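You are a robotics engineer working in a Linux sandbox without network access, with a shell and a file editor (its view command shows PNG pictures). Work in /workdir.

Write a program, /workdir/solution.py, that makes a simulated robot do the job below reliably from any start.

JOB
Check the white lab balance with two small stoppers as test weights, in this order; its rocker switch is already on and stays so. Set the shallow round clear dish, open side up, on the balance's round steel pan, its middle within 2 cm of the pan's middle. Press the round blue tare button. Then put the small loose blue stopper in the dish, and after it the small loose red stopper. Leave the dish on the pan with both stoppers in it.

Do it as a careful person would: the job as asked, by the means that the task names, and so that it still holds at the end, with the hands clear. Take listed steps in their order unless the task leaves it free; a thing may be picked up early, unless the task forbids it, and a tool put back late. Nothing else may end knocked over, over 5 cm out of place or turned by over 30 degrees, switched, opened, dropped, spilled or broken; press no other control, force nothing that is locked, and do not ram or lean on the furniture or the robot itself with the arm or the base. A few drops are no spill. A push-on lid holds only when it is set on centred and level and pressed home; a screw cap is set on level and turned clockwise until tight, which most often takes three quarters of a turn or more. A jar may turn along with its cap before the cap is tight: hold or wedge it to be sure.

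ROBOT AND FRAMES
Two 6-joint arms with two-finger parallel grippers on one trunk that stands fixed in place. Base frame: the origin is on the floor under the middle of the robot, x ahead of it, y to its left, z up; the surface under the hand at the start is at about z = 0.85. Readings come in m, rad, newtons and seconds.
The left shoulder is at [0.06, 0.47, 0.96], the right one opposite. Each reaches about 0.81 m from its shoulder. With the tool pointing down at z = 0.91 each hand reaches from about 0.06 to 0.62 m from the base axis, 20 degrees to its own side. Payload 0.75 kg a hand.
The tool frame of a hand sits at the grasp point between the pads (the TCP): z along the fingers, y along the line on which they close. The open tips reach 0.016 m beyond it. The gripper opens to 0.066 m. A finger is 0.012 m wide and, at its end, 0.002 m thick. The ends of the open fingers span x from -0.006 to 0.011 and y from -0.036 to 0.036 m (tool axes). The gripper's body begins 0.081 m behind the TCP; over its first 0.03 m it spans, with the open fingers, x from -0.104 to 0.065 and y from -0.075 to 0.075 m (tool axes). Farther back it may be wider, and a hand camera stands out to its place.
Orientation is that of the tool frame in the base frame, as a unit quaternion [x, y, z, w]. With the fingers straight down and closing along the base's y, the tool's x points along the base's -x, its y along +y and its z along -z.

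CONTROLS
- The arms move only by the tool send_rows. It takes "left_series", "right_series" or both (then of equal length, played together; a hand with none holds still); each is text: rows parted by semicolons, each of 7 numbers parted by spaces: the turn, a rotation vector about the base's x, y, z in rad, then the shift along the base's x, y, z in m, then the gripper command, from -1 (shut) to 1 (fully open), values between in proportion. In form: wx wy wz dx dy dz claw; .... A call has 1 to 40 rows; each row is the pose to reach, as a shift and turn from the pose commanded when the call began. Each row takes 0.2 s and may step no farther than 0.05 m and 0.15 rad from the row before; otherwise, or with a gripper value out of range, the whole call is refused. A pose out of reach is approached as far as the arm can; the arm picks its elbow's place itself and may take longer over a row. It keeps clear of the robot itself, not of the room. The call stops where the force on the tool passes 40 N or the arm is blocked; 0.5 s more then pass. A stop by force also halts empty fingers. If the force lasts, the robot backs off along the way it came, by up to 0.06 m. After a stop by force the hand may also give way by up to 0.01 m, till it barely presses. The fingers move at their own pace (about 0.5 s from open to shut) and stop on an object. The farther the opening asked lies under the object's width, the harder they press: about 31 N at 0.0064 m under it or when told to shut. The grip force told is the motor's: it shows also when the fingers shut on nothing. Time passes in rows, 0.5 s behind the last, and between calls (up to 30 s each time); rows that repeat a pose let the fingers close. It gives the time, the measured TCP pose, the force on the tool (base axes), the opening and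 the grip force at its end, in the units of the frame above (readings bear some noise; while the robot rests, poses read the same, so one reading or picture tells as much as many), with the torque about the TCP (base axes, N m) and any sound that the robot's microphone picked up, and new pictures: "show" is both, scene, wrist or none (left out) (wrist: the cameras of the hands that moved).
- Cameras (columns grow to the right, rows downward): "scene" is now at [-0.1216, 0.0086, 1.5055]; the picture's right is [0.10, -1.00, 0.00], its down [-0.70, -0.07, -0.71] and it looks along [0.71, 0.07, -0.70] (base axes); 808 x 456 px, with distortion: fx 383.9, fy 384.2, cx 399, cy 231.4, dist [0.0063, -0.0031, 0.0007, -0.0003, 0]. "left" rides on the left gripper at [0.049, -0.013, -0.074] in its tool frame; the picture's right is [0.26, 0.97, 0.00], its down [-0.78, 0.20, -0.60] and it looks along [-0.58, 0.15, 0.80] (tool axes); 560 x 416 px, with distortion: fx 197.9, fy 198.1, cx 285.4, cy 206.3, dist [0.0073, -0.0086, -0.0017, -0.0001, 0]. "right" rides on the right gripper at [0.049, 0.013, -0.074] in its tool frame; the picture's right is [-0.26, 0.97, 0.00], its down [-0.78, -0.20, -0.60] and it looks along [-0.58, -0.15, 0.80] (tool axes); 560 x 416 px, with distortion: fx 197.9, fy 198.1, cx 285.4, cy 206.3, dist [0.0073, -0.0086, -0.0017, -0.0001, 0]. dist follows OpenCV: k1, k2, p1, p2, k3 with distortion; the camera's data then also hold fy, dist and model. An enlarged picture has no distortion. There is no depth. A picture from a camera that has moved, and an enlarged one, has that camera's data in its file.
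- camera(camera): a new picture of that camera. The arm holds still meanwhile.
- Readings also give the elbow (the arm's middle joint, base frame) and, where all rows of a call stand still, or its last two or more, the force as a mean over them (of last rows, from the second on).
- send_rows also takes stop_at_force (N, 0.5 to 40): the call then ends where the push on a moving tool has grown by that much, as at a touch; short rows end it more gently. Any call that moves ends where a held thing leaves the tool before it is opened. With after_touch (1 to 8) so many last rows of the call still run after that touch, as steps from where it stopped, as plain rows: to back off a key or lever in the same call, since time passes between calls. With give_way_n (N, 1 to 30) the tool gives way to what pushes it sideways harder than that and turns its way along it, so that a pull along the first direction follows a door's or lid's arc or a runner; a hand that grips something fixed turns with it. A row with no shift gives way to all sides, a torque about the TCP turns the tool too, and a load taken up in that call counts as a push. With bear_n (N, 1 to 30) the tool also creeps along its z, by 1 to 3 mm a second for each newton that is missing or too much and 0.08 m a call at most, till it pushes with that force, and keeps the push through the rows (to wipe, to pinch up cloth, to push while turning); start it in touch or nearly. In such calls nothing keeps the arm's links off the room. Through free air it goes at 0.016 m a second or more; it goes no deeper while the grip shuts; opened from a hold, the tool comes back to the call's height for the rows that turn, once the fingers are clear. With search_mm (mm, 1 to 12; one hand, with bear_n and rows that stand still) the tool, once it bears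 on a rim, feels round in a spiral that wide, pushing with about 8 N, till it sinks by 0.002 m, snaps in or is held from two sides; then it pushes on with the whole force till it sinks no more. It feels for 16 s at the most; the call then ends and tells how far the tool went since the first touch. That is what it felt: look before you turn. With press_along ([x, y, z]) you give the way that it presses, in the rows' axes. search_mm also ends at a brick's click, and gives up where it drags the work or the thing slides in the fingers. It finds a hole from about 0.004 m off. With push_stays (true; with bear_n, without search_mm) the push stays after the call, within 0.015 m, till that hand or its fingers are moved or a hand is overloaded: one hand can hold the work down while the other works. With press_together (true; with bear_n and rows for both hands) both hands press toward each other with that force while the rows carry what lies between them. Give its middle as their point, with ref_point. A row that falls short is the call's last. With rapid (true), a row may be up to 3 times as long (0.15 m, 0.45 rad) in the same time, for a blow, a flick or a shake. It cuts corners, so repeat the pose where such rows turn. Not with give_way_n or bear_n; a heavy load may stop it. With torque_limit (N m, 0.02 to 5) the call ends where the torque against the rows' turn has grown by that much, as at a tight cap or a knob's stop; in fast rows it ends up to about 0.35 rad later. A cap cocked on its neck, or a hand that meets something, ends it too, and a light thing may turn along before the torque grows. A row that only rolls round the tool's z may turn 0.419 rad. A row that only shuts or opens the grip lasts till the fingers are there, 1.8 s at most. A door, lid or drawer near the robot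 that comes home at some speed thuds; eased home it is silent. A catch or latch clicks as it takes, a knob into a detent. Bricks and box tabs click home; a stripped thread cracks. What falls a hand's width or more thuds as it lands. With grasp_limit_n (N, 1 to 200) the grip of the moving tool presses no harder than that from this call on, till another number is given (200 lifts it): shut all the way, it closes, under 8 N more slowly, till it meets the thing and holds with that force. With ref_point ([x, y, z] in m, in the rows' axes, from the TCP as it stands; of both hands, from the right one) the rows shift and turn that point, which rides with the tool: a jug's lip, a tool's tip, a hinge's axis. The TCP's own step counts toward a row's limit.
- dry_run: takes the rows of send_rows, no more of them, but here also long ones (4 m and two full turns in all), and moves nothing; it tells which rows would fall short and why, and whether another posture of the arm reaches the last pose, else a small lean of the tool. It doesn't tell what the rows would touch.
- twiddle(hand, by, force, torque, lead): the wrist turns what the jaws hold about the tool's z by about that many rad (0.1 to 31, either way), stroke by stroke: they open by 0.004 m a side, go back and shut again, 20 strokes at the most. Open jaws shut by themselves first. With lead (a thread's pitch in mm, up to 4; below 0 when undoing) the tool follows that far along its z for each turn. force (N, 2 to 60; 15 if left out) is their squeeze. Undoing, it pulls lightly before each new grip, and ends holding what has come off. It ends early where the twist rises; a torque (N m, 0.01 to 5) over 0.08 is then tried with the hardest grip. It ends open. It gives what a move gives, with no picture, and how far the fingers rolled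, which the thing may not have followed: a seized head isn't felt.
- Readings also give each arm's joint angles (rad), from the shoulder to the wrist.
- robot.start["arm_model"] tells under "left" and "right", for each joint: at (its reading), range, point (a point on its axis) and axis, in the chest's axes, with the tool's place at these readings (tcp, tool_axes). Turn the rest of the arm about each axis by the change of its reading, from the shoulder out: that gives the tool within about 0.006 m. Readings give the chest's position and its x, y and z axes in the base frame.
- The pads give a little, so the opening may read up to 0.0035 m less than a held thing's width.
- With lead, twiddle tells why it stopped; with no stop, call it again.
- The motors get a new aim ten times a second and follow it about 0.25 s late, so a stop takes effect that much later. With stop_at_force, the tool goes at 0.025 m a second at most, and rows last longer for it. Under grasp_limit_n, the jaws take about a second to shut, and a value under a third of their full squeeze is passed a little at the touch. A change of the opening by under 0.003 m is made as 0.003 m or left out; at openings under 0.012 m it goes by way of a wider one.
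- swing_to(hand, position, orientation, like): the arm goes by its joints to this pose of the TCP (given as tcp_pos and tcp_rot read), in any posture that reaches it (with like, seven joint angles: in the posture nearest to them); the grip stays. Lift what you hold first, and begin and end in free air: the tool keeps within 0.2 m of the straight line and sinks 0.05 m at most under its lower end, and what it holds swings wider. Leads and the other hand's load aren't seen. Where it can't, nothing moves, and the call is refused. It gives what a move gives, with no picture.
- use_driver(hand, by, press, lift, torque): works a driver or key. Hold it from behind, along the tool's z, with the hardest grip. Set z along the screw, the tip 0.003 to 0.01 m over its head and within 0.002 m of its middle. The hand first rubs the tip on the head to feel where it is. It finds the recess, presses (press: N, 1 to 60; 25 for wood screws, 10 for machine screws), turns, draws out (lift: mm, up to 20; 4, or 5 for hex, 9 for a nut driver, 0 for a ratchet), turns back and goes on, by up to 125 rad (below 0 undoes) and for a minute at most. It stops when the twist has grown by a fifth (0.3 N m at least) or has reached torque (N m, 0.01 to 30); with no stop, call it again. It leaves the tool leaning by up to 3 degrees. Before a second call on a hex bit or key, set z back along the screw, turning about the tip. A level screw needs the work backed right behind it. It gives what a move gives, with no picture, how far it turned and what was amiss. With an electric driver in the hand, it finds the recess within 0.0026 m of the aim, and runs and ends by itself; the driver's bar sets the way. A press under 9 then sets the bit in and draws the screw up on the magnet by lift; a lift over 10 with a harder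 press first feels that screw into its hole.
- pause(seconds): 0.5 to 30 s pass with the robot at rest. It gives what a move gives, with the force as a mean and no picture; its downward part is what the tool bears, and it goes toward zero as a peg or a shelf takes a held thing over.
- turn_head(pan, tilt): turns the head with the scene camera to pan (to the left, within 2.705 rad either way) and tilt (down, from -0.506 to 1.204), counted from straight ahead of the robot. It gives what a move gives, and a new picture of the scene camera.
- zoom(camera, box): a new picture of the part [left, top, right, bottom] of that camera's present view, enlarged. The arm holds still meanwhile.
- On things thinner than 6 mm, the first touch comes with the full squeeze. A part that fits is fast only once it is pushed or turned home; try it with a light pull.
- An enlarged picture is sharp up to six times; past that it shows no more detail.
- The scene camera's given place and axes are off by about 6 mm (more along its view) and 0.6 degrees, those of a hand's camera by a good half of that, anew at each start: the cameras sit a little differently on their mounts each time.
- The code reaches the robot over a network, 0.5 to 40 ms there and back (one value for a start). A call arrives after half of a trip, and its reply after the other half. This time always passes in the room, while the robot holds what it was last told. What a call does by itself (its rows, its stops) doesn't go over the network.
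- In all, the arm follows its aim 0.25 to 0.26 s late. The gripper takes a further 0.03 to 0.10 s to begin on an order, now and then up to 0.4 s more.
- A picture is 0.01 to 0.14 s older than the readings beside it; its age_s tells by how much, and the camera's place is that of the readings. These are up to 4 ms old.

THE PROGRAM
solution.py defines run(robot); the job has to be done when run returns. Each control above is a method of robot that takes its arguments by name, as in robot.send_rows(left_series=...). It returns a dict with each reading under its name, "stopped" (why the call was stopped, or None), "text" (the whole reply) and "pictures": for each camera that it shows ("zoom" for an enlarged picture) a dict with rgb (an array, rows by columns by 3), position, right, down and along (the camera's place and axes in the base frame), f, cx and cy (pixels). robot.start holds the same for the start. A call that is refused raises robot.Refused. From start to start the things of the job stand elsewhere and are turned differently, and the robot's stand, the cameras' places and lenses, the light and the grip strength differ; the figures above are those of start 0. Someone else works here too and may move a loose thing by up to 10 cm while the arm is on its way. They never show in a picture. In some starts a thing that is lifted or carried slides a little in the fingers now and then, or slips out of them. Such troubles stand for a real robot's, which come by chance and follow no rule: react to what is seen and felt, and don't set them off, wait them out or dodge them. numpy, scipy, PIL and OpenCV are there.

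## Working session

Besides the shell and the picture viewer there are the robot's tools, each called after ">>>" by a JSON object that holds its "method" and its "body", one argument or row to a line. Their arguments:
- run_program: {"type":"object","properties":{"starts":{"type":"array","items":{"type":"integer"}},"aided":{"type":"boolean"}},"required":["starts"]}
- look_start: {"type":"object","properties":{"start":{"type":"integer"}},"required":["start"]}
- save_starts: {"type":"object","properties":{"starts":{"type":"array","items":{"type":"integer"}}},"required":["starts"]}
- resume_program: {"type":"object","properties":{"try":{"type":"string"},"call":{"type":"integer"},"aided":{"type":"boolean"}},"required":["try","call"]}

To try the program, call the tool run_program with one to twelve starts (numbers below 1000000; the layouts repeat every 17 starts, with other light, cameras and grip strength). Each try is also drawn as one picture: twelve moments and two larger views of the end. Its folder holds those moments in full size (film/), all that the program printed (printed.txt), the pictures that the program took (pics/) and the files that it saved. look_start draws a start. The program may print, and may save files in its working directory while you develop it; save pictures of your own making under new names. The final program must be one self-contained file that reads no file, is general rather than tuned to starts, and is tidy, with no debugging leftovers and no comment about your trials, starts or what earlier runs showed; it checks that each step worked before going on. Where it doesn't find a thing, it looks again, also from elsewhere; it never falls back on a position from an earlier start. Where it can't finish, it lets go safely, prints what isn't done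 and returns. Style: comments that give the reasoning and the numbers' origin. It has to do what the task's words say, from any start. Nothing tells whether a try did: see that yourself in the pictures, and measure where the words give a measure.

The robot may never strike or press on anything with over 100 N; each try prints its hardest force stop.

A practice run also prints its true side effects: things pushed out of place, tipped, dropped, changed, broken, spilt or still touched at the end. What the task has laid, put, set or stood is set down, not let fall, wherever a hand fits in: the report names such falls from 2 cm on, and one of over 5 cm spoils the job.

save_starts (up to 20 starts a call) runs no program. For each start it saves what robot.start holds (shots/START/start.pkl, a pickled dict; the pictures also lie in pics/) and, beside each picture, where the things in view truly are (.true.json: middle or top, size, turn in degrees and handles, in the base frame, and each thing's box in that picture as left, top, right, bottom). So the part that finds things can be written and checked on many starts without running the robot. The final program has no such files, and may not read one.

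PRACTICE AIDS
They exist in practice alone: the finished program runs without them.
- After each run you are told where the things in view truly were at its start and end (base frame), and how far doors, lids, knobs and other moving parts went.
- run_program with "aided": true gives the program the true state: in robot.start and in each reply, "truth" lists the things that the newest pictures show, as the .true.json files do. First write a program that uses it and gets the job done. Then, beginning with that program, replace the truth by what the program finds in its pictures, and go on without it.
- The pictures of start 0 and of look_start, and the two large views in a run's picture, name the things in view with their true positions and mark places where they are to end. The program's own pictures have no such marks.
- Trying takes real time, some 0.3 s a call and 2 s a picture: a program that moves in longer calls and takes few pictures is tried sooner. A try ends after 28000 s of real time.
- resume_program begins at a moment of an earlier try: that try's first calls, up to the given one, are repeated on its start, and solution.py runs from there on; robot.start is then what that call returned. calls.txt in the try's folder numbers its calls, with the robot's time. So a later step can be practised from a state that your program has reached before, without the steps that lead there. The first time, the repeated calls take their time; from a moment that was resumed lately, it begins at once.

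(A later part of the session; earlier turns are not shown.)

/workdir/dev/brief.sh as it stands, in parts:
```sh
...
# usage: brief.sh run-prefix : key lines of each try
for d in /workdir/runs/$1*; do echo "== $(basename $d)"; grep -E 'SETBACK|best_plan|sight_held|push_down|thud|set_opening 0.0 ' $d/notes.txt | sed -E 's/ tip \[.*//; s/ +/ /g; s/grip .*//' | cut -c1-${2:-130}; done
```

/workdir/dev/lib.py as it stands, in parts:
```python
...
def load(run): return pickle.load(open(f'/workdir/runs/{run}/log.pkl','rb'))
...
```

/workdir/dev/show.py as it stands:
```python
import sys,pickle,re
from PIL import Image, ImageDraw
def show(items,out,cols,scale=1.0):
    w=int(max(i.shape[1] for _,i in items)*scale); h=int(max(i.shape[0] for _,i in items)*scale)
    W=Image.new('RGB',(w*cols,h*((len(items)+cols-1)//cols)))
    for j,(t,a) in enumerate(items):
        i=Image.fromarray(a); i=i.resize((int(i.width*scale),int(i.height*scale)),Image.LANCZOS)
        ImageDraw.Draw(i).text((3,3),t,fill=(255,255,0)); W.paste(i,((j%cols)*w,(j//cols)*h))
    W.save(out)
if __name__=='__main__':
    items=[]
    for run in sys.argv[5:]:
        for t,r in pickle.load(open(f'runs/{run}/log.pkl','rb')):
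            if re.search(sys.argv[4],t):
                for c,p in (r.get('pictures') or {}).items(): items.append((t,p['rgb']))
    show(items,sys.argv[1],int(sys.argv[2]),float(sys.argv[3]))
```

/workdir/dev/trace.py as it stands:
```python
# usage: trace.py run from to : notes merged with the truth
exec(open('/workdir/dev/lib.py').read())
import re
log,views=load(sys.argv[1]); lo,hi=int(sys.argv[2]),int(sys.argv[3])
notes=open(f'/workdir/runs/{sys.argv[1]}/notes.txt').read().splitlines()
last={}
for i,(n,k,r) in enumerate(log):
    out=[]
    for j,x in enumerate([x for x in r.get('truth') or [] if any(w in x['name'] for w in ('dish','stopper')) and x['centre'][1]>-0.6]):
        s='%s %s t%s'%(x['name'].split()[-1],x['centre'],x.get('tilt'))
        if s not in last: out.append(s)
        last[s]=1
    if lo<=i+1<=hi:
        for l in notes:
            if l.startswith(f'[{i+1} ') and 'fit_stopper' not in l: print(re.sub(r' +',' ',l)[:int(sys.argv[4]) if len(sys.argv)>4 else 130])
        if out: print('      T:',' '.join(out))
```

>>> {"method": "run_program", "body": {
  "starts": [3,7,10,11,13,14],
  "aided": true
}}

```text
start 3: the program ran to its end; ended at 199 s after 148 calls; force stops 0; side effects: none; picture: runs/009_start3/film.png
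truly, at the start (base frame, m): petri dish middle [0.301, 0.052, 0.857], turned 77.0 degrees; balance pan top [0.62, 0.26, 0.913], turned -90.0 degrees; balance tare button middle [0.51, 0.226, 0.904], slid to -0.0 (shut 0.0, open 0.002); spare stopper middle [0.438, -0.092, 0.859], turned 5.0 degrees; spare stopper middle [0.435, 0.232, 0.859], turned -172.0 degrees; glass thermometer middle [0.41, -0.005, 0.854], turned 0.0 degrees; hotplate stir dial middle [0.488, -0.055, 0.9], turned to 0.0 degrees (shut 0.0, open 180.0); hotplate heat dial middle [0.488, 0.035, 0.9], turned to 270.0 degrees (shut 270.0, open 0.0); block heater power switch middle [0.477, -0.184, 0.878], turned to -9.0 degrees (shut -9.0, open 9.0); balance power switch middle [0.51, 0.195, 0.903], turned to 9.0 degrees (shut -9.0, open 9.0); block heater timer button middle [0.477, -0.228, 0.878], slid to -0.0 (shut 0.0, open 0.002); block heater temperature dial middle [0.468, -0.308, 0.883], turned to 0.0 degrees (shut 0.0, open 110.0); lab balance middle [0.585, 0.26, 0.878], turned -90.0 degrees; hotplate middle [0.63, -0.01, 0.9], turned -90.0 degrees; block heater middle [0.57, -0.25, 0.91], turned -90.0 degrees; balance pan middle [0.62, 0.26, 0.907], turned -90.0 degrees
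truly, at the end (base frame, m): petri dish middle [0.628, 0.254, 0.92], turned 113.0 degrees; balance pan top [0.62, 0.26, 0.913], turned -90.0 degrees; balance tare button middle [0.51, 0.226, 0.904], slid to -0.0 (shut 0.0, open 0.002); spare stopper middle [0.641, 0.249, 0.926], turned 91.0 degrees; spare stopper middle [0.615, 0.256, 0.926], turned -162.0 degrees; colorimeter filter dial middle [0.514, -0.516, 0.921], turned to 0.0 degrees (shut 0.0, open 110.0); colorimeter read button middle [0.51, -0.461, 0.912], slid to -0.0 (shut 0.0, open 0.002); colorimeter zero button middle [0.51, -0.423, 0.912], slid to -0.0 (shut 0.0, open 0.002); colorimeter power switch middle [0.478, -0.52, 0.881], turned to -9.0 degrees (shut -9.0, open 9.0); block heater temperature dial middle [0.468, -0.308, 0.883], turned to 0.0 degrees (shut 0.0, open 110.0); vortex mixer mode dial middle [0.477, -0.648, 0.883], turned to 50.0 degrees (shut 0.0, open 100.0); colorimeter lid middle [0.619, -0.435, 0.96], turned to -0.0 degrees (shut 0.0, open 100.0); cream colorimeter middle [0.575, -0.475, 0.88], turned -90.0 degrees; vortex mixer cup middle [0.577, -0.675, 0.951], slid to -0.0 (shut 0.0, open 0.003); vortex mixer speed dial middle [0.477, -0.703, 0.883], turned to 0.0 degrees (shut 0.0, open 140.0); block heater timer button middle [0.477, -0.228, 0.878], slid to -0.0 (shut 0.0, open 0.002)
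truly, parts that move: balance tare button slides from 0 (shut) to 2 (open) mm: -0 at the start, -0 to 2.5 on the way, -0 at the end; hotplate stir dial turns from 0 (shut) to 180 (open) degrees: 0 at the start, 0 to 0 on the way, 0 at the end; hotplate heat dial turns from 270 (shut) to 0 (open) degrees: 270 at the start, 270 to 270 on the way, 270 at the end; block heater power switch turns from -9 (shut) to 9 (open) degrees: -9 at the start, -9 to -9 on the way, -9 at the end; balance power switch turns from -9 (shut) to 9 (open) degrees: 9 at the start, 9 to 9 on the way, 9 at the end; block heater timer button slides from 0 (shut) to 2 (open) mm: -0 at the start, -0 to -0 on the way, -0 at the end; block heater temperature dial turns from 0 (shut) to 110 (open) degrees: 0 at the start, 0 to 0 on the way, 0 at the end; colorimeter zero button slides from 0 (shut) to 2 (open) mm: -0 at the start, -0 to -0 on the way, -0 at the end
Setback: the blue stopper is not where it was
Done.

start 7: the program ran to its end; ended at 174 s after 128 calls; force stops 0; side effects: none; picture: runs/009_start7/film.png
truly, at the start (base frame, m): petri dish middle [0.286, 0.183, 0.857], turned 169.0 degrees; balance pan top [0.62, 0.26, 0.913], turned -90.0 degrees; balance tare button middle [0.51, 0.226, 0.904], slid to -0.0 (shut 0.0, open 0.002); spare stopper middle [0.375, -0.175, 0.859], turned -87.0 degrees; spare stopper middle [0.438, 0.345, 0.859], turned -1.0 degrees; colorimeter read button middle [0.51, -0.461, 0.912], slid to -0.0 (shut 0.0, open 0.002); colorimeter filter dial middle [0.514, -0.516, 0.921], turned to 0.0 degrees (shut 0.0, open 110.0); colorimeter zero button middle [0.51, -0.423, 0.912], slid to -0.0 (shut 0.0, open 0.002); colorimeter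 power switch middle [0.479, -0.52, 0.881], turned to -9.0 degrees (shut -9.0, open 9.0); block heater temperature dial middle [0.468, -0.308, 0.883], turned to 0.0 degrees (shut 0.0, open 110.0); cream colorimeter middle [0.575, -0.475, 0.88], turned -90.0 degrees; colorimeter lid middle [0.619, -0.435, 0.96], turned to -0.0 degrees (shut 0.0, open 100.0); vortex mixer mode dial middle [0.478, -0.647, 0.883], turned to 50.0 degrees (shut 0.0, open 100.0); vortex mixer speed dial middle [0.478, -0.702, 0.883], turned to 0.0 degrees (shut 0.0, open 140.0); vortex mixer middle [0.565, -0.675, 0.893], turned -90.0 degrees; block heater timer button middle [0.477, -0.228, 0.878], slid to -0.0 (shut 0.0, open 0.002)
truly, at the end (base frame, m): petri dish middle [0.628, 0.255, 0.92], turned -177.0 degrees; balance pan top [0.62, 0.26, 0.913], turned -90.0 degrees; balance tare button middle [0.51, 0.226, 0.904], slid to -0.0 (shut 0.0, open 0.002); spare stopper middle [0.645, 0.247, 0.926], turned -27.0 degrees; spare stopper middle [0.617, 0.259, 0.926], turned -2.0 degrees; colorimeter filter dial middle [0.514, -0.516, 0.921], turned to 0.0 degrees (shut 0.0, open 110.0); colorimeter read button middle [0.51, -0.461, 0.912], slid to -0.0 (shut 0.0, open 0.002); colorimeter zero button middle [0.51, -0.423, 0.912], slid to -0.0 (shut 0.0, open 0.002); colorimeter power switch middle [0.479, -0.52, 0.881], turned to -9.0 degrees (shut -9.0, open 9.0); block heater temperature dial middle [0.468, -0.308, 0.883], turned to 0.0 degrees (shut 0.0, open 110.0); vortex mixer mode dial middle [0.478, -0.647, 0.883], turned to 50.0 degrees (shut 0.0, open 100.0); colorimeter lid middle [0.619, -0.435, 0.96], turned to -0.0 degrees (shut 0.0, open 100.0); cream colorimeter middle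 [0.575, -0.475, 0.88], turned -90.0 degrees; vortex mixer speed dial middle [0.478, -0.702, 0.883], turned to 0.0 degrees (shut 0.0, open 140.0); vortex mixer cup middle [0.577, -0.675, 0.951], slid to -0.0 (shut 0.0, open 0.003); block heater timer button middle [0.477, -0.228, 0.878], slid to -0.0 (shut 0.0, open 0.002)
truly, parts that move: balance tare button slides from 0 (shut) to 2 (open) mm: -0 at the start, -0 to 2.5 on the way, -0 at the end; colorimeter read button slides from 0 (shut) to 2 (open) mm: -0 at the start, -0 to -0 on the way, -0 at the end; colorimeter filter dial turns from 0 (shut) to 110 (open) degrees: 0 at the start, 0 to 0 on the way, 0 at the end; colorimeter zero button slides from 0 (shut) to 2 (open) mm: -0 at the start, -0 to -0 on the way, -0 at the end; colorimeter power switch turns from -9 (shut) to 9 (open) degrees: -9 at the start, -9 to -9 on the way, -9 at the end; block heater temperature dial turns from 0 (shut) to 110 (open) degrees: 0 at the start, 0 to 0 on the way, 0 at the end; colorimeter lid turns from 0 (shut) to 100 (open) degrees: -0 at the start, -0 to -0 on the way, -0 at the end; vortex mixer mode dial turns from 0 (shut) to 100 (open) degrees: 50 at the start, 50 to 50 on the way, 50 at the end
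Done.

start 10: the program ran to its end; ended at 192 s after 139 calls; force stops 0; side effects: none; picture: runs/009_start10/film.png
truly, at the start (base frame, m): petri dish middle [0.278, 0.042, 0.857], turned 49.0 degrees; balance pan top [0.62, 0.26, 0.913], turned -90.0 degrees; balance tare button middle [0.51, 0.226, 0.904], slid to -0.0 (shut 0.0, open 0.002); spare stopper middle [0.299, -0.169, 0.859], turned 137.0 degrees; spare stopper middle [0.381, 0.165, 0.859], turned 5.0 degrees; glass thermometer middle [0.41, -0.005, 0.854], turned 0.0 degrees; hotplate stir dial middle [0.488, -0.055, 0.9], turned to 0.0 degrees (shut 0.0, open 180.0); hotplate heat dial middle [0.488, 0.035, 0.9], turned to 270.0 degrees (shut 270.0, open 0.0); block heater power switch middle [0.477, -0.184, 0.878], turned to -9.0 degrees (shut -9.0, open 9.0); block heater timer button middle [0.477, -0.228, 0.878], slid to -0.0 (shut 0.0, open 0.002); balance power switch middle [0.51, 0.195, 0.903], turned to 9.0 degrees (shut -9.0, open 9.0); block heater temperature dial middle [0.468, -0.308, 0.883], turned to 0.0 degrees (shut 0.0, open 110.0); block heater middle [0.57, -0.25, 0.91], turned -90.0 degrees; hotplate middle [0.63, -0.01, 0.9], turned -90.0 degrees; lab balance middle [0.585, 0.26, 0.878], turned -90.0 degrees; balance pan middle [0.62, 0.26, 0.907], turned -90.0 degrees
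truly, at the end (base frame, m): petri dish middle [0.632, 0.256, 0.92], turned 85.0 degrees; balance pan top [0.62, 0.26, 0.913], turned -90.0 degrees; balance tare button middle [0.51, 0.226, 0.904], slid to -0.0 (shut 0.0, open 0.002); spare stopper middle [0.647, 0.254, 0.926], turned -158.0 degrees; spare stopper middle [0.618, 0.258, 0.926], turned 53.0 degrees; colorimeter filter dial middle [0.514, -0.516, 0.921], turned to 0.0 degrees (shut 0.0, open 110.0); colorimeter read button middle [0.51, -0.461, 0.912], slid to -0.0 (shut 0.0, open 0.002); colorimeter zero button middle [0.51, -0.423, 0.912], slid to -0.0 (shut 0.0, open 0.002); colorimeter power switch middle [0.478, -0.52, 0.881], turned to -9.0 degrees (shut -9.0, open 9.0); block heater temperature dial middle [0.468, -0.308, 0.883], turned to 0.0 degrees (shut 0.0, open 110.0); vortex mixer mode dial middle [0.477, -0.648, 0.883], turned to 50.0 degrees (shut 0.0, open 100.0); colorimeter lid middle [0.619, -0.435, 0.96], turned to -0.0 degrees (shut 0.0, open 100.0); cream colorimeter middle [0.575, -0.475, 0.88], turned -90.0 degrees; vortex mixer cup middle [0.577, -0.675, 0.951], slid to -0.0 (shut 0.0, open 0.003); vortex mixer speed dial middle [0.477, -0.703, 0.883], turned to 0.0 degrees (shut 0.0, open 140.0); block heater timer button middle [0.477, -0.228, 0.878], slid to -0.0 (shut 0.0, open 0.002)
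truly, parts that move: balance tare button slides from 0 (shut) to 2 (open) mm: -0 at the start, -0 to 2.5 on the way, -0 at the end; hotplate stir dial turns from 0 (shut) to 180 (open) degrees: 0 at the start, 0 to 0 on the way, 0 at the end; hotplate heat dial turns from 270 (shut) to 0 (open) degrees: 270 at the start, 270 to 270 on the way, 270 at the end; block heater power switch turns from -9 (shut) to 9 (open) degrees: -9 at the start, -9 to -9 on the way, -9 at the end; block heater timer button slides from 0 (shut) to 2 (open) mm: -0 at the start, -0 to -0 on the way, -0 at the end; balance power switch turns from -9 (shut) to 9 (open) degrees: 9 at the start, 9 to 9 on the way, 9 at the end; block heater temperature dial turns from 0 (shut) to 110 (open) degrees: 0 at the start, 0 to 0 on the way, 0 at the end; colorimeter filter dial turns from 0 (shut) to 110 (open) degrees: 0 at the start, 0 to 0 on the way, 0 at the end
Setback: the blue stopper is not where it was
Done.

start 11: the program ran to its end; ended at 162 s after 123 calls; force stops 1, the hardest at 40 N; side effects: none; picture: runs/009_start11/film.png
truly, at the start (base frame, m): petri dish middle [0.274, 0.042, 0.857], turned 90.0 degrees; balance pan top [0.62, 0.26, 0.913], turned -90.0 degrees; balance tare button middle [0.51, 0.226, 0.904], slid to -0.0 (shut 0.0, open 0.002); spare stopper middle [0.269, -0.114, 0.859], turned 13.0 degrees; spare stopper middle [0.311, 0.239, 0.859], turned 20.0 degrees; glass thermometer middle [0.41, -0.005, 0.854], turned 0.0 degrees; hotplate stir dial middle [0.488, -0.055, 0.9], turned to 0.0 degrees (shut 0.0, open 180.0); hotplate heat dial middle [0.488, 0.035, 0.9], turned to 270.0 degrees (shut 270.0, open 0.0); balance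 power switch middle [0.51, 0.195, 0.903], turned to 9.0 degrees (shut -9.0, open 9.0); lab balance middle [0.585, 0.26, 0.878], turned -90.0 degrees; balance pan middle [0.62, 0.26, 0.907], turned -90.0 degrees; block heater power switch middle [0.478, -0.184, 0.878], turned to -9.0 degrees (shut -9.0, open 9.0); block heater timer button middle [0.477, -0.228, 0.878], slid to -0.0 (shut 0.0, open 0.002); block heater temperature dial middle [0.468, -0.308, 0.883], turned to 0.0 degrees (shut 0.0, open 110.0); hotplate middle [0.63, -0.01, 0.9], turned -90.0 degrees; block heater middle [0.57, -0.25, 0.91], turned -90.0 degrees
truly, at the end (base frame, m): petri dish middle [0.629, 0.257, 0.92], turned 130.0 degrees; balance pan top [0.62, 0.26, 0.913], turned -90.0 degrees; balance tare button middle [0.51, 0.226, 0.904], slid to -0.0 (shut 0.0, open 0.002); spare stopper middle [0.643, 0.251, 0.926], turned 55.0 degrees; spare stopper middle [0.616, 0.261, 0.926], turned 41.0 degrees; colorimeter filter dial middle [0.514, -0.516, 0.921], turned to 0.0 degrees (shut 0.0, open 110.0); colorimeter read button middle [0.51, -0.461, 0.912], slid to -0.0 (shut 0.0, open 0.002); colorimeter zero button middle [0.51, -0.423, 0.912], slid to -0.0 (shut 0.0, open 0.002); colorimeter power switch middle [0.479, -0.52, 0.881], turned to -9.0 degrees (shut -9.0, open 9.0); block heater temperature dial middle [0.468, -0.308, 0.883], turned to 0.0 degrees (shut 0.0, open 110.0); vortex mixer mode dial middle [0.478, -0.647, 0.883], turned to 50.0 degrees (shut 0.0, open 100.0); colorimeter lid middle [0.619, -0.435, 0.96], turned to -0.0 degrees (shut 0.0, open 100.0); cream colorimeter middle [0.575, -0.475, 0.88], turned -90.0 degrees; vortex mixer speed dial middle [0.478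, -0.702, 0.883], turned to 0.0 degrees (shut 0.0, open 140.0); vortex mixer cup middle [0.577, -0.675, 0.951], slid to -0.0 (shut 0.0, open 0.003); block heater timer button middle [0.477, -0.228, 0.878], slid to -0.0 (shut 0.0, open 0.002)
truly, parts that move: balance tare button slides from 0 (shut) to 2 (open) mm: -0 at the start, -0 to 2.5 on the way, -0 at the end; hotplate stir dial turns from 0 (shut) to 180 (open) degrees: 0 at the start, 0 to 0 on the way, 0 at the end; hotplate heat dial turns from 270 (shut) to 0 (open) degrees: 270 at the start, 270 to 270 on the way, 270 at the end; balance power switch turns from -9 (shut) to 9 (open) degrees: 9 at the start, 9 to 9 on the way, 9 at the end; block heater power switch turns from -9 (shut) to 9 (open) degrees: -9 at the start, -9 to -9 on the way, -9 at the end; block heater timer button slides from 0 (shut) to 2 (open) mm: -0 at the start, -0 to -0 on the way, -0 at the end; block heater temperature dial turns from 0 (shut) to 110 (open) degrees: 0 at the start, 0 to 0 on the way, 0 at the end; colorimeter filter dial turns from 0 (shut) to 110 (open) degrees: 0 at the start, 0 to 0 on the way, 0 at the end
Setback: the left arm was stopped (stopped in row 7 (left hand): the force on the tool passed its limit at 40 N (the readings are from after the stop); the commanded pose is now the measured one)
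Done.

start 13: the program ran to its end; ended at 149 s after 109 calls; force stops 0; side effects: none; picture: runs/009_start13/film.png
truly, at the start (base frame, m): petri dish middle [0.32, 0.016, 0.857], turned -175.0 degrees; balance pan top [0.62, 0.26, 0.913], turned -90.0 degrees; balance tare button middle [0.51, 0.226, 0.904], slid to -0.0 (shut 0.0, open 0.002); spare stopper middle [0.304, -0.117, 0.859], turned -161.0 degrees; spare stopper middle [0.294, 0.276, 0.859], turned 57.0 degrees; glass thermometer middle [0.41, -0.005, 0.854], turned 0.0 degrees; hotplate stir dial middle [0.488, -0.055, 0.9], turned to 0.0 degrees (shut 0.0, open 180.0); hotplate heat dial middle [0.488, 0.035, 0.9], turned to 270.0 degrees (shut 270.0, open 0.0); block heater power switch middle [0.478, -0.184, 0.878], turned to -9.0 degrees (shut -9.0, open 9.0); block heater timer button middle [0.477, -0.228, 0.878], slid to -0.0 (shut 0.0, open 0.002); balance power switch middle [0.51, 0.195, 0.903], turned to 9.0 degrees (shut -9.0, open 9.0); block heater temperature dial middle [0.468, -0.308, 0.883], turned to 0.0 degrees (shut 0.0, open 110.0); hotplate middle [0.63, -0.01, 0.9], turned -90.0 degrees; block heater middle [0.57, -0.25, 0.91], turned -90.0 degrees; lab balance middle [0.585, 0.26, 0.878], turned -90.0 degrees; balance pan middle [0.62, 0.26, 0.907], turned -90.0 degrees
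truly, at the end (base frame, m): petri dish middle [0.631, 0.262, 0.92], turned -127.0 degrees; balance pan top [0.62, 0.26, 0.913], turned -90.0 degrees; balance tare button middle [0.51, 0.226, 0.904], slid to -0.0 (shut 0.0, open 0.002); spare stopper middle [0.655, 0.261, 0.926], turned -113.0 degrees; spare stopper middle [0.62, 0.266, 0.926], turned 78.0 degrees; colorimeter filter dial middle [0.514, -0.516, 0.921], turned to 0.0 degrees (shut 0.0, open 110.0); colorimeter read button middle [0.51, -0.461, 0.912], slid to -0.0 (shut 0.0, open 0.002); colorimeter zero button middle [0.51, -0.423, 0.912], slid to -0.0 (shut 0.0, open 0.002); colorimeter power switch middle [0.479, -0.52, 0.881], turned to -9.0 degrees (shut -9.0, open 9.0); block heater temperature dial middle [0.468, -0.308, 0.883], turned to 0.0 degrees (shut 0.0, open 110.0); vortex mixer mode dial middle [0.478, -0.647, 0.883], turned to 50.0 degrees (shut 0.0, open 100.0); colorimeter lid middle [0.619, -0.435, 0.96], turned to -0.0 degrees (shut 0.0, open 100.0); cream colorimeter middle [0.575, -0.475, 0.88], turned -90.0 degrees; vortex mixer speed dial middle [0.478, -0.702, 0.883], turned to 0.0 degrees (shut 0.0, open 140.0); vortex mixer cup middle [0.577, -0.675, 0.951], slid to -0.0 (shut 0.0, open 0.003); block heater timer button middle [0.477, -0.228, 0.878], slid to -0.0 (shut 0.0, open 0.002)
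truly, parts that move: balance tare button slides from 0 (shut) to 2 (open) mm: -0 at the start, -0 to 2.5 on the way, -0 at the end; hotplate stir dial turns from 0 (shut) to 180 (open) degrees: 0 at the start, 0 to 0 on the way, 0 at the end; hotplate heat dial turns from 270 (shut) to 0 (open) degrees: 270 at the start, 270 to 270 on the way, 270 at the end; block heater power switch turns from -9 (shut) to 9 (open) degrees: -9 at the start, -9 to -9 on the way, -9 at the end; block heater timer button slides from 0 (shut) to 2 (open) mm: -0 at the start, -0 to -0 on the way, -0 at the end; balance power switch turns from -9 (shut) to 9 (open) degrees: 9 at the start, 9 to 9 on the way, 9 at the end; block heater temperature dial turns from 0 (shut) to 110 (open) degrees: 0 at the start, 0 to 0 on the way, 0 at the end; colorimeter filter dial turns from 0 (shut) to 110 (open) degrees: 0 at the start, 0 to 0 on the way, 0 at the end
Done.

start 14: the program ran to its end; ended at 186 s after 142 calls; force stops 0; side effects: none; picture: runs/009_start14/film.png
truly, at the start (base frame, m): petri dish middle [0.347, 0.079, 0.857], turned 93.0 degrees; balance pan top [0.62, 0.26, 0.913], turned -90.0 degrees; balance tare button middle [0.51, 0.226, 0.904], slid to -0.0 (shut 0.0, open 0.002); spare stopper middle [0.322, -0.013, 0.859], turned 124.0 degrees; spare stopper middle [0.443, 0.25, 0.859], turned -134.0 degrees; colorimeter read button middle [0.51, -0.461, 0.912], slid to -0.0 (shut 0.0, open 0.002); colorimeter filter dial middle [0.514, -0.516, 0.921], turned to 0.0 degrees (shut 0.0, open 110.0); colorimeter zero button middle [0.51, -0.423, 0.912], slid to -0.0 (shut 0.0, open 0.002); colorimeter power switch middle [0.479, -0.52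, 0.881], turned to -9.0 degrees (shut -9.0, open 9.0); block heater temperature dial middle [0.468, -0.308, 0.883], turned to 0.0 degrees (shut 0.0, open 110.0); cream colorimeter middle [0.575, -0.475, 0.88], turned -90.0 degrees; colorimeter lid middle [0.619, -0.435, 0.96], turned to -0.0 degrees (shut 0.0, open 100.0); vortex mixer mode dial middle [0.478, -0.647, 0.883], turned to 50.0 degrees (shut 0.0, open 100.0); vortex mixer speed dial middle [0.478, -0.702, 0.883], turned to 0.0 degrees (shut 0.0, open 140.0); block heater timer button middle [0.477, -0.228, 0.878], slid to -0.0 (shut 0.0, open 0.002); vortex mixer middle [0.565, -0.675, 0.893], turned -90.0 degrees
truly, at the end (base frame, m): petri dish middle [0.62, 0.266, 0.92], turned 113.0 degrees; balance pan top [0.62, 0.26, 0.913], turned -90.0 degrees; balance tare button middle [0.51, 0.226, 0.904], slid to -0.0 (shut 0.0, open 0.002); spare stopper middle [0.633, 0.261, 0.926], turned -175.0 degrees; spare stopper middle [0.604, 0.27, 0.926], turned -125.0 degrees; colorimeter filter dial middle [0.514, -0.516, 0.921], turned to 0.0 degrees (shut 0.0, open 110.0); colorimeter read button middle [0.51, -0.461, 0.912], slid to -0.0 (shut 0.0, open 0.002); colorimeter zero button middle [0.51, -0.423, 0.912], slid to -0.0 (shut 0.0, open 0.002); colorimeter power switch middle [0.479, -0.52, 0.881], turned to -9.0 degrees (shut -9.0, open 9.0); block heater temperature dial middle [0.468, -0.308, 0.883], turned to 0.0 degrees (shut 0.0, open 110.0); vortex mixer mode dial middle [0.478, -0.647, 0.883], turned to 50.0 degrees (shut 0.0, open 100.0); colorimeter lid middle [0.619, -0.435, 0.96], turned to -0.0 degrees (shut 0.0, open 100.0); cream colorimeter middle [0.575, -0.475, 0.88], turned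 -90.0 degrees; vortex mixer speed dial middle [0.478, -0.702, 0.883], turned to 0.0 degrees (shut 0.0, open 140.0); vortex mixer cup middle [0.577, -0.675, 0.951], slid to -0.0 (shut 0.0, open 0.003); block heater timer button middle [0.477, -0.228, 0.878], slid to -0.0 (shut 0.0, open 0.002)
truly, parts that move: balance tare button slides from 0 (shut) to 2 (open) mm: -0 at the start, -0 to 2.5 on the way, -0 at the end; colorimeter read button slides from 0 (shut) to 2 (open) mm: -0 at the start, -0 to -0 on the way, -0 at the end; colorimeter filter dial turns from 0 (shut) to 110 (open) degrees: 0 at the start, 0 to 0 on the way, 0 at the end; colorimeter zero button slides from 0 (shut) to 2 (open) mm: -0 at the start, -0 to -0 on the way, -0 at the end; colorimeter power switch turns from -9 (shut) to 9 (open) degrees: -9 at the start, -9 to -9 on the way, -9 at the end; block heater temperature dial turns from 0 (shut) to 110 (open) degrees: 0 at the start, 0 to 0 on the way, 0 at the end; colorimeter lid turns from 0 (shut) to 100 (open) degrees: -0 at the start, -0 to -0 on the way, -0 at the end; vortex mixer mode dial turns from 0 (shut) to 100 (open) degrees: 50 at the start, 50 to 50 on the way, 50 at the end
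Setback: the dish is not where it was
Done.
```

```bash
cd /workdir; grep -B3 -m1 -A2 SETBACK runs/009_start11/notes.txt | cut -c1-150;  for s in 3 10 14; do echo == $s; n=$(grep -m1 SETBACK runs/009_start$s/notes.txt | sed -E 's/^\[([0-9]+) .*/\1/'); python dev/trace.py 009_start$s $((n-5)) $((n+1)); done
```

```text
[44 57s] move l to [0.504 0.219 0.916] err [-1.6  0.3 -3. ] rot 0.6 F [-16.1   9.   -2.6] w 0.0 
[45 58s] move l to [0.504 0.219 0.916] err [2.1 0.3 0.9] rot 0.5 F [ 3.5 -2.1 -5.6] w 0.0 
[46 59s] move l to [0.504 0.219 0.916] err [-3.2  1.4 -1.9] rot 0.6 F [15.8 -8.7 -0.8] w 0.0 
[47 61s] move SETBACK the left arm was stopped (stopped in row 7 (left hand): the force on the tool passed its limit at 40 N (the readings are from af
[47 61s] push_down SETBACK the left arm was stopped (stopped in row 7 (left hand): the force on the tool passed its limit at 40 N (the readings are fr
[47 61s] press_tare SETBACK the left arm was stopped (stopped in row 7 (left hand): the force on the tool passed its limit at 40 N (the readings are f
== 3
[85 113s] survey bal [0.517 0.2337] dish [0.6316 0.2664 0.9255] {'blue': (array([0.3194, 0.0654, 0.863 ]), 0.15, False), 'red': (a
[85 113s] best_plan left gap 0.05 heading -60 lean 30 margin 0.16
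[86 118s] move l to [0.298 0.102 1.01 ] err [-1.3 0.9 -0.7] rot 0.5 F [-7.5 12.8 -3.5] w 0.036 
[87 119s] move l to [0.298 0.102 0.936] err [-1.7 0.4 1. ] rot 0.3 F [ 1.6 -2.5 6.7] w 0.036 
[88 119s] learn seen [0.3182 0.0514 0.8636] n [0. 0. 1.] -> [0.318 0.0517 0.863 ] belief [ 11 -22 -3 9 -41 -28 0 0 -10]
[89 121s] move l to [0.312 0.062 0.884] err [-1.7 0.8 -1.3] rot 0.4 F [-6.5 12.7 2.1] w 0.036 
      T: stopper [0.388, 0.118, 0.859] t0
[90 121s] sight_stopper SETBACK the blue stopper is not where it was
[90 121s] close_in SETBACK the blue stopper is not where it was
[90 121s] load SETBACK the blue stopper is not where it was
[91 123s] move l to [0.274 0.127 1.01 ] err [ 1.7 -0.8 -0.9] rot 0.6 F [ 0.5 -0.7 -10.1] w 0.036 
== 10
[76 101s] survey bal [0.5013 0.2166] dish [0.616 0.2472 0.9255] {'blue': (array([0.308 , 0.0461, 0.863 ]), 0.12, False), 'red': (a
[76 101s] best_plan left gap 0.05 heading -60 lean 30 margin 0.12
[77 106s] move l to [0.287 0.083 1.01 ] err [ 1. -0.7 -0.6] rot 0.2 F [-5.9 11.1 -3.5] w 0.0358 
[78 108s] move l to [0.287 0.083 0.936] err [-2.2 0.2 -0.1] rot 0.2 F [ 2. -2.3 6.1] w 0.0358 
[79 108s] learn seen [0.3199 0.0589 0.8628] n [0. 0. 1.] -> [0.32 0.0587 0.863 ] belief [ 11 -14 3 -37 -6 -32 0 0 -5]
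[80 110s] move l to [0.314 0.069 0.884] err [-2.7 -0. -0.4] rot 0.2 F [-9.5 10. 1.8] w 0.0358 
      T: stopper [0.291, -0.006, 0.859] t0
[81 110s] sight_stopper SETBACK the blue stopper is not where it was
[81 110s] close_in SETBACK the blue stopper is not where it was
[81 110s] load SETBACK the blue stopper is not where it was
[82 112s] move l to [0.275 0.132 1.01 ] err [2.2 0.7 0.5] rot 0.2 F [ 0.6 -0.6 -8.6] w 0.0358 
== 14
[12 12s] learn seen [0.5116 0.2262 0.8988] n [ 0.012 -0.028 1. ] -> [0.5096 0.2092 0.902 ] belief [ 16 -3 -5 31 -15 -34 0 0 -1]
[13 15s] move l to [0.289 0.099 1.01 ] err [ 2. -1.2 -1.9] rot 0.2 F [ 8.6 -12.7 4.7] w 0.026 
[14 17s] move l to [0.289 0.099 0.935] err [-0.8 -0.4 0.4] rot 0.5 F [ 1.7 -2.7 7.1] w 0.026 
[15 17s] learn seen [0.34 0.0669 0.867 ] n [-0.01 0.028 1. ] -> [0.3387 0.0691 0.8627] belief [ 17 -9 3 30 -12 -33 0 0 -4]
[16 19s] move l to [0.294 0.061 0.883] err [ 0.5 2.6 -2.9] rot 0.2 F [-6.1 12.6 1.5] w 0.026 
      T: dish [0.39, 0.137, 0.857] t0
[17 19s] sight_dish SETBACK the dish is not where it was
[17 19s] close_in SETBACK the dish is not where it was
[17 19s] place_dish SETBACK the dish is not where it was
[18 21s] move l to [0.257 0.128 1.01 ] err [ 2.1 -3.9 3.5] rot 0.5 F [ -0.9 0.2 -10.7] w 0.026 
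```

```bash
cd /workdir; for s in 3 10 13 11; do echo == $s; n=$(grep -m1 push_down runs/009_start$s/notes.txt | sed -E 's/^\[([0-9]+) .*/\1/'); python dev/trace.py 009_start$s $((n-4)) $((n+2)) 110; python dev/trace.py 009_start$s $((n+3)) 300 | grep -E 'T: dish|push_d' | cut -c1-60; done
```

```text
== 3
[24 34s] move l to [0.64 0.292 0.956] err [ 0.1 -1.8 -1.3] rot 0.7 F [-22.6 4.9 -4.5] w 0.0024 
      T: dish [0.621, 0.26, 0.954] t1
[25 34s] sight_held_dish [ 2. -38.7 10.5] was [ 0.9 -40.2 11.2] n [-0.514 -0.002 -0.858] was [-0.514 -0.002 -0
[26 36s] move l to [0.641 0.29 0.935] err [-0.1 -2. -2.4] rot 0.4 F [ 5.3 -0.7 6.8] w 0.0024 
      T: dish [0.621, 0.258, 0.931] t1
[27 38s] move l to [0.641 0.288 0.918] err [ 1.7 -0.5 3.5] rot 0.8 F [11.2 -2.3 12.5] w 0.0024 
      T: dish [0.623, 0.257, 0.92] t1
[28 38s] push_down held back 3.5 tip [0.6429 0.2871 0.9214] F [-1.6 1.9 -0.8] 
[29 40s] set_opening 0.013 w 0.0133 grip 0.0 
      T: dish [0.622, 0.258, 0.92] t0
[30 42s] move l to [0.643 0.287 0.961] err [ 0.9 -0.7 -6.5] rot 0.7 F [-0.5 0.3 -9.4] w 0.0133 
[47 63s] push_down held back 21.2 click tip [0.5227 0.2166 0
[75 100s] push_down held back 1.5 tip [0.3108 0.0647 0.8579]
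[77 102s] push_down held back 4.8 tip [0.3116 0.0653 0.8579]
      T: dish [0.624, 0.257, 0.92] t0 stopper [0.635, 0.252,
[113 154s] push_down held back 0.7 tip [0.6465 0.2424 0.9249
      T: dish [0.625, 0.256, 0.92] t0 stopper [0.637, 0.251,
[115 155s] push_down held back 5.7 tip [0.6487 0.2408 0.9258
      T: dish [0.626, 0.256, 0.92] t0 stopper [0.637, 0.25, 
      T: dish [0.628, 0.255, 0.92] t0 stopper [0.64, 0.249, 
[141 189s] push_down held back 2.0 tip [0.6263 0.2466 0.9255
      T: dish [0.628, 0.254, 0.92] t0 stopper [0.641, 0.249,
== 10
[24 34s] move l to [0.639 0.3 0.956] err [-0.1 0.3 -3.9] rot 0.4 F [-20.2 3.4 -4.2] w 0.0016 
      T: dish [0.62, 0.26, 0.952] t0
[25 34s] sight_held_dish [ 4.8 -39.4 8.6] was [ 3.8 -39.7 9.2] n [-0.509 0.002 -0.861] was [-0.509 0.002 -0.86
[26 36s] move l to [0.64 0.299 0.935] err [ 0.9 1.1 -7.5] rot 0.5 F [2.7 0.1 5.2] w 0.0016 
      T: dish [0.621, 0.26, 0.927] t1
[27 37s] move l to [0.641 0.3 0.918] err [ 2.5 -2.4 1.9] rot 0.8 F [ 5.6 0.2 11.7] w 0.0016 
      T: dish [0.623, 0.258, 0.92] t1
[28 38s] push_down held back 1.9 tip [0.6437 0.2964 0.9205] F [-7.3 1.5 0.4] 
      T: dish [0.624, 0.257, 0.921] t1
[29 39s] set_opening 0.013 w 0.0128 grip 0.0 
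      T: dish [0.624, 0.257, 0.92] t0
[30 41s] move l to [0.644 0.296 0.961] err [ 2.5 0.9 -7.4] rot 0.8 F [ 0.1 1.4 -7.9] w 0.0128 
[46 62s] push_down held back 19.9 click tip [0.5151 0.2269 0
[68 91s] push_down held back 2.1 tip [0.3129 0.0658 0.8586] 
      T: dish [0.626, 0.256, 0.92] t0 stopper [0.638, 0.254,
[103 144s] push_down held back 1.5 tip [0.6457 0.2569 0.9226
      T: dish [0.626, 0.257, 0.92] t0 stopper [0.639, 0.255,
      T: dish [0.628, 0.256, 0.92] t0 stopper [0.641, 0.255,
[105 146s] push_down held back 4.0 tip [0.6485 0.2564 0.9216
      T: dish [0.631, 0.256, 0.92] t0 stopper [0.645, 0.254,
[130 182s] push_down held back 0.9 tip [0.6238 0.2613 0.9244
      T: dish [0.633, 0.255, 0.92] t0 stopper [0.647, 0.254,
[132 183s] push_down held back 4.3 tip [0.6258 0.2608 0.9248
      T: dish [0.633, 0.256, 0.92] t0 stopper [0.618, 0.258,
      T: dish [0.632, 0.256, 0.92] t0 stopper [0.618, 0.258,
== 13
[26 36s] move l to [0.608 0.223 0.956] err [-1.1 -1.1 -1. ] rot 0.5 F [-22.5 9.3 -6. ] w 0.002 
      T: dish [0.621, 0.257, 0.957] t1
[27 36s] sight_held_dish [ 6.2 38.8 7.9] was [ 6.1 39. 8. ] n [-0.491 -0.002 -0.871] was [-0.491 -0.002 -0.871
[28 38s] move l to [0.609 0.224 0.935] err [-0.7 0.2 -5.2] rot 0.5 F [ 3.9 -1.5 6.2] w 0.002 
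      T: dish [0.622, 0.259, 0.932] t1
[29 40s] move l to [0.608 0.224 0.918] err [ 0. 1.6 -0.9] rot 0.6 F [ 6.3 -2.4 9.7] w 0.002 
      T: dish [0.622, 0.26, 0.92] t0
[30 41s] push_down held back -0.9 tip [0.6084 0.2246 0.9166] F [18.1 -8.9 6.7] 
      T: dish [0.623, 0.26, 0.92] t1
[31 42s] move l to [0.608 0.225 0.912] err [ 2.7 -0.3 4.7] rot 1.2 F [ 8.6 -4.5 15.1] w 0.002 
      T: dish [0.625, 0.259, 0.921] t2
[32 42s] push_down held back 4.7 tip [0.6118 0.2236 0.9168] F [ 7.1 -3.8 2.5] 
      T: dish [0.626, 0.258, 0.921] t2
      T: dish [0.629, 0.263, 0.92] t0
[49 65s] push_down held back 19.8 click tip [0.5109 0.2271 0
[77 107s] push_down held back 1.1 tip [0.6517 0.2637 0.9255]
[79 109s] push_down held back 2.3 tip [0.6548 0.2647 0.9234]
      T: dish [0.63, 0.263, 0.92] t0 stopper [0.653, 0.261, 
      T: dish [0.631, 0.262, 0.92] t0 stopper [0.655, 0.261,
[102 140s] push_down held back 2.4 tip [0.6208 0.2688 0.9221
== 11
[25 34s] move l to [0.631 0.289 0.955] err [-1.4 -1.1 -4.4] rot 0.7 F [-22. 6.2 -6.3] w 0.0035 
      T: dish [0.622, 0.258, 0.95] t3
[26 34s] sight_held_dish [ 3.3 -40.1 9.2] was [ 4.5 -39.8 8.5] n [-0.503 0.003 -0.864] was [-0.503 0.003 -0.86
[27 36s] move l to [0.63 0.29 0.934] err [-0.4 -0.1 -5.9] rot 0.4 F [ 5.7 -1.6 6.9] w 0.0035 
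      T: dish [0.622, 0.258, 0.928] t3
[28 37s] move l to [0.63 0.29 0.917] err [2.3 0.2 3.1] rot 0.6 F [ 9.6 -1.6 12.4] w 0.0035 
      T: dish [0.624, 0.258, 0.922] t5
[29 38s] push_down held back 3.1 tip [0.6321 0.2899 0.9221] F [-8.6 2.9 -0.2] 
      T: dish [0.624, 0.258, 0.923] t5
[30 40s] set_opening 0.013 w 0.0135 grip 0.0 
      T: dish [0.624, 0.259, 0.92] t0
[31 42s] move l to [0.633 0.29 0.962] err [ 2.1 1.9 -5.6] rot 0.8 F [-3. 1. -9.9] w 0.0135 
[47 61s] push_down SETBACK the left arm was stopped (stopped
[63 80s] push_down held back 18.3 click tip [0.506 0.2179 0.
      T: dish [0.626, 0.258, 0.92] t0 stopper [0.639, 0.253,
[89 119s] push_down held back 4.2 tip [0.6348 0.2456 0.9294]
      T: dish [0.628, 0.257, 0.92] t0 stopper [0.642, 0.252,
[116 154s] push_down held back 2.2 tip [0.6115 0.2516 0.9252
      T: dish [0.629, 0.257, 0.92] t0 stopper [0.643, 0.251,
```

```bash
cd /workdir; cat > /tmp/t.py <<'P'
import glob,re
import numpy as np
for d in sorted(glob.glob('runs/009*')):
    L=open(d+'/notes.txt').read().splitlines(); s=''
    for i,l in enumerate(L):
        if 'push_down held' in l and 'click' not in l and 'push_down' not in L[i-2]:
            F=lambda x: float(re.search(r'F \[([^\]]+)\]',x).group(1).split()[2])
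            s+=' (%.0f>%.0f hb %s)'%(F(L[i-2]),F(L[i-1]),l.split()[5])
    print(d[5:],s)
P
python /tmp/t.py; grep -h -E "best_plan" runs/009*/notes.txt | awk '{print $4,$6,$8,$10,$12}' | tr '\n' ';'; cat > /tmp/f.py <<'P'
exec(open('/workdir/dev/lib.py').read())
for d in sorted(glob.glob('runs/'+sys.argv[1]+'*')):
    log,views=load(d.split('/')[-1]); out=[]
    for i,(n,k,r) in enumerate(log):
        for h in ('left','right'):
            if n=='send_rows' and h+'_series' in k: out.append((round(float(np.linalg.norm(r[h+'_wrist_force']))),i,h[0],round(r[h+'_joint angles'][3],2)))
    print(d[5:],sorted(out)[-5:])
P
python /tmp/f.py 009
```

```text
009_start10  (5>12 hb 1.9) (6>15 hb 2.1) (2>10 hb 1.5) (1>12 hb 0.9)
009_start11  (7>12 hb 3.1) (3>10 hb 4.2) (2>12 hb 2.2)
009_start13  (6>10 hb -0.9) (6>7 hb 1.1) (3>10 hb 2.4)
009_start14  (7>14 hb 2.1) (8>13 hb 1.0) (7>14 hb 0.9) (1>11 hb 1.5)
009_start3  (7>12 hb 3.5) (5>9 hb 1.5) (1>10 hb 0.7) (3>13 hb 2.0)
009_start7  (7>14 hb 4.1) (7>13 hb 1.8) (4>12 hb 0.1) (2>8 hb 2.0)
left 0.05 -60 30 0.08;left    ;right 0.03 50 25 0.09;right 0.05 60 30 0.30;left 0.05 -60 30 0.12;left 0.03 -70 30 0.21;left 0.012 -20 30 0.32;left 0.05 -50 30 0.06;left 0.016 0 30 0.42;left 0.05 -60 30 0.07;left 0.016 -60 25 0.21;left 0.016 -20 30 0.30;left 0.05 -40 25 0.05;left 0.016 -20 30 0.45;left 0.016 -60 30 0.17;left 0.03 -70 30 0.23;left 0.016 -20 30 0.16;left 0.03 -40 25 0.05;left 0.016 -20 30 0.37;left 0.05 -60 30 0.08;left 0.05 -50 30 0.08;left 0.05 -60 30 0.23;left 0.016 -20 30 0.30;left 0.016 -20 30 0.08;left 0.016 -10 30 0.41;left 0.012 -20 30 0.32;left 0.05 -50 30 0.08;left -0.005340136054421769 -50 35 0.07;right 0.016 0 25 0.56;right 0.03 60 30 0.29;left 0.05 -60 30 0.16;left 0.03 -50 30 0.16;left 0.016 -20 35 0.38;left 0.016 -30 30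 0.11;left 0.016 -20 30 0.43;left 0.05 -40 25 0.07;left    ;right 0.05 40 30 0.02;right 0.05 60 30 0.31;left 0.03 -60 30 0.08;left 0.012 -20 30 0.25;left 0.016 -20 30 0.01;left 0.016 -20 30 0.42;009_start10 [(21, 100, 'l', 1.1), (21, 125, 'l', 1.12), (22, 134, 'l', 1.16), (24, 98, 'l', 1.01), (30, 44, 'l', 1.58)]
009_start11 [(25, 78, 'l', 1.09), (25, 84, 'l', 1.07), (25, 91, 'l', 1.09), (28, 71, 'l', 0.97), (31, 61, 'l', 1.61)]
009_start13 [(26, 57, 'l', 1.05), (26, 68, 'l', 1.22), (27, 81, 'l', 1.11), (29, 47, 'l', 1.61), (29, 72, 'l', 1.0)]
009_start14 [(24, 105, 'l', 1.17), (24, 114, 'l', 1.16), (26, 78, 'l', 1.05), (26, 130, 'l', 1.2), (29, 56, 'l', 1.57)]
009_start3 [(24, 23, 'l', 1.19), (24, 117, 'l', 1.21), (24, 136, 'l', 1.16), (26, 45, 'l', 1.52), (26, 108, 'l', 1.11)]
009_start7 [(25, 116, 'l', 1.14), (27, 23, 'l', 1.04), (27, 98, 'l', 1.03), (28, 89, 'l', 0.98), (32, 45, 'l', 1.57)]
```

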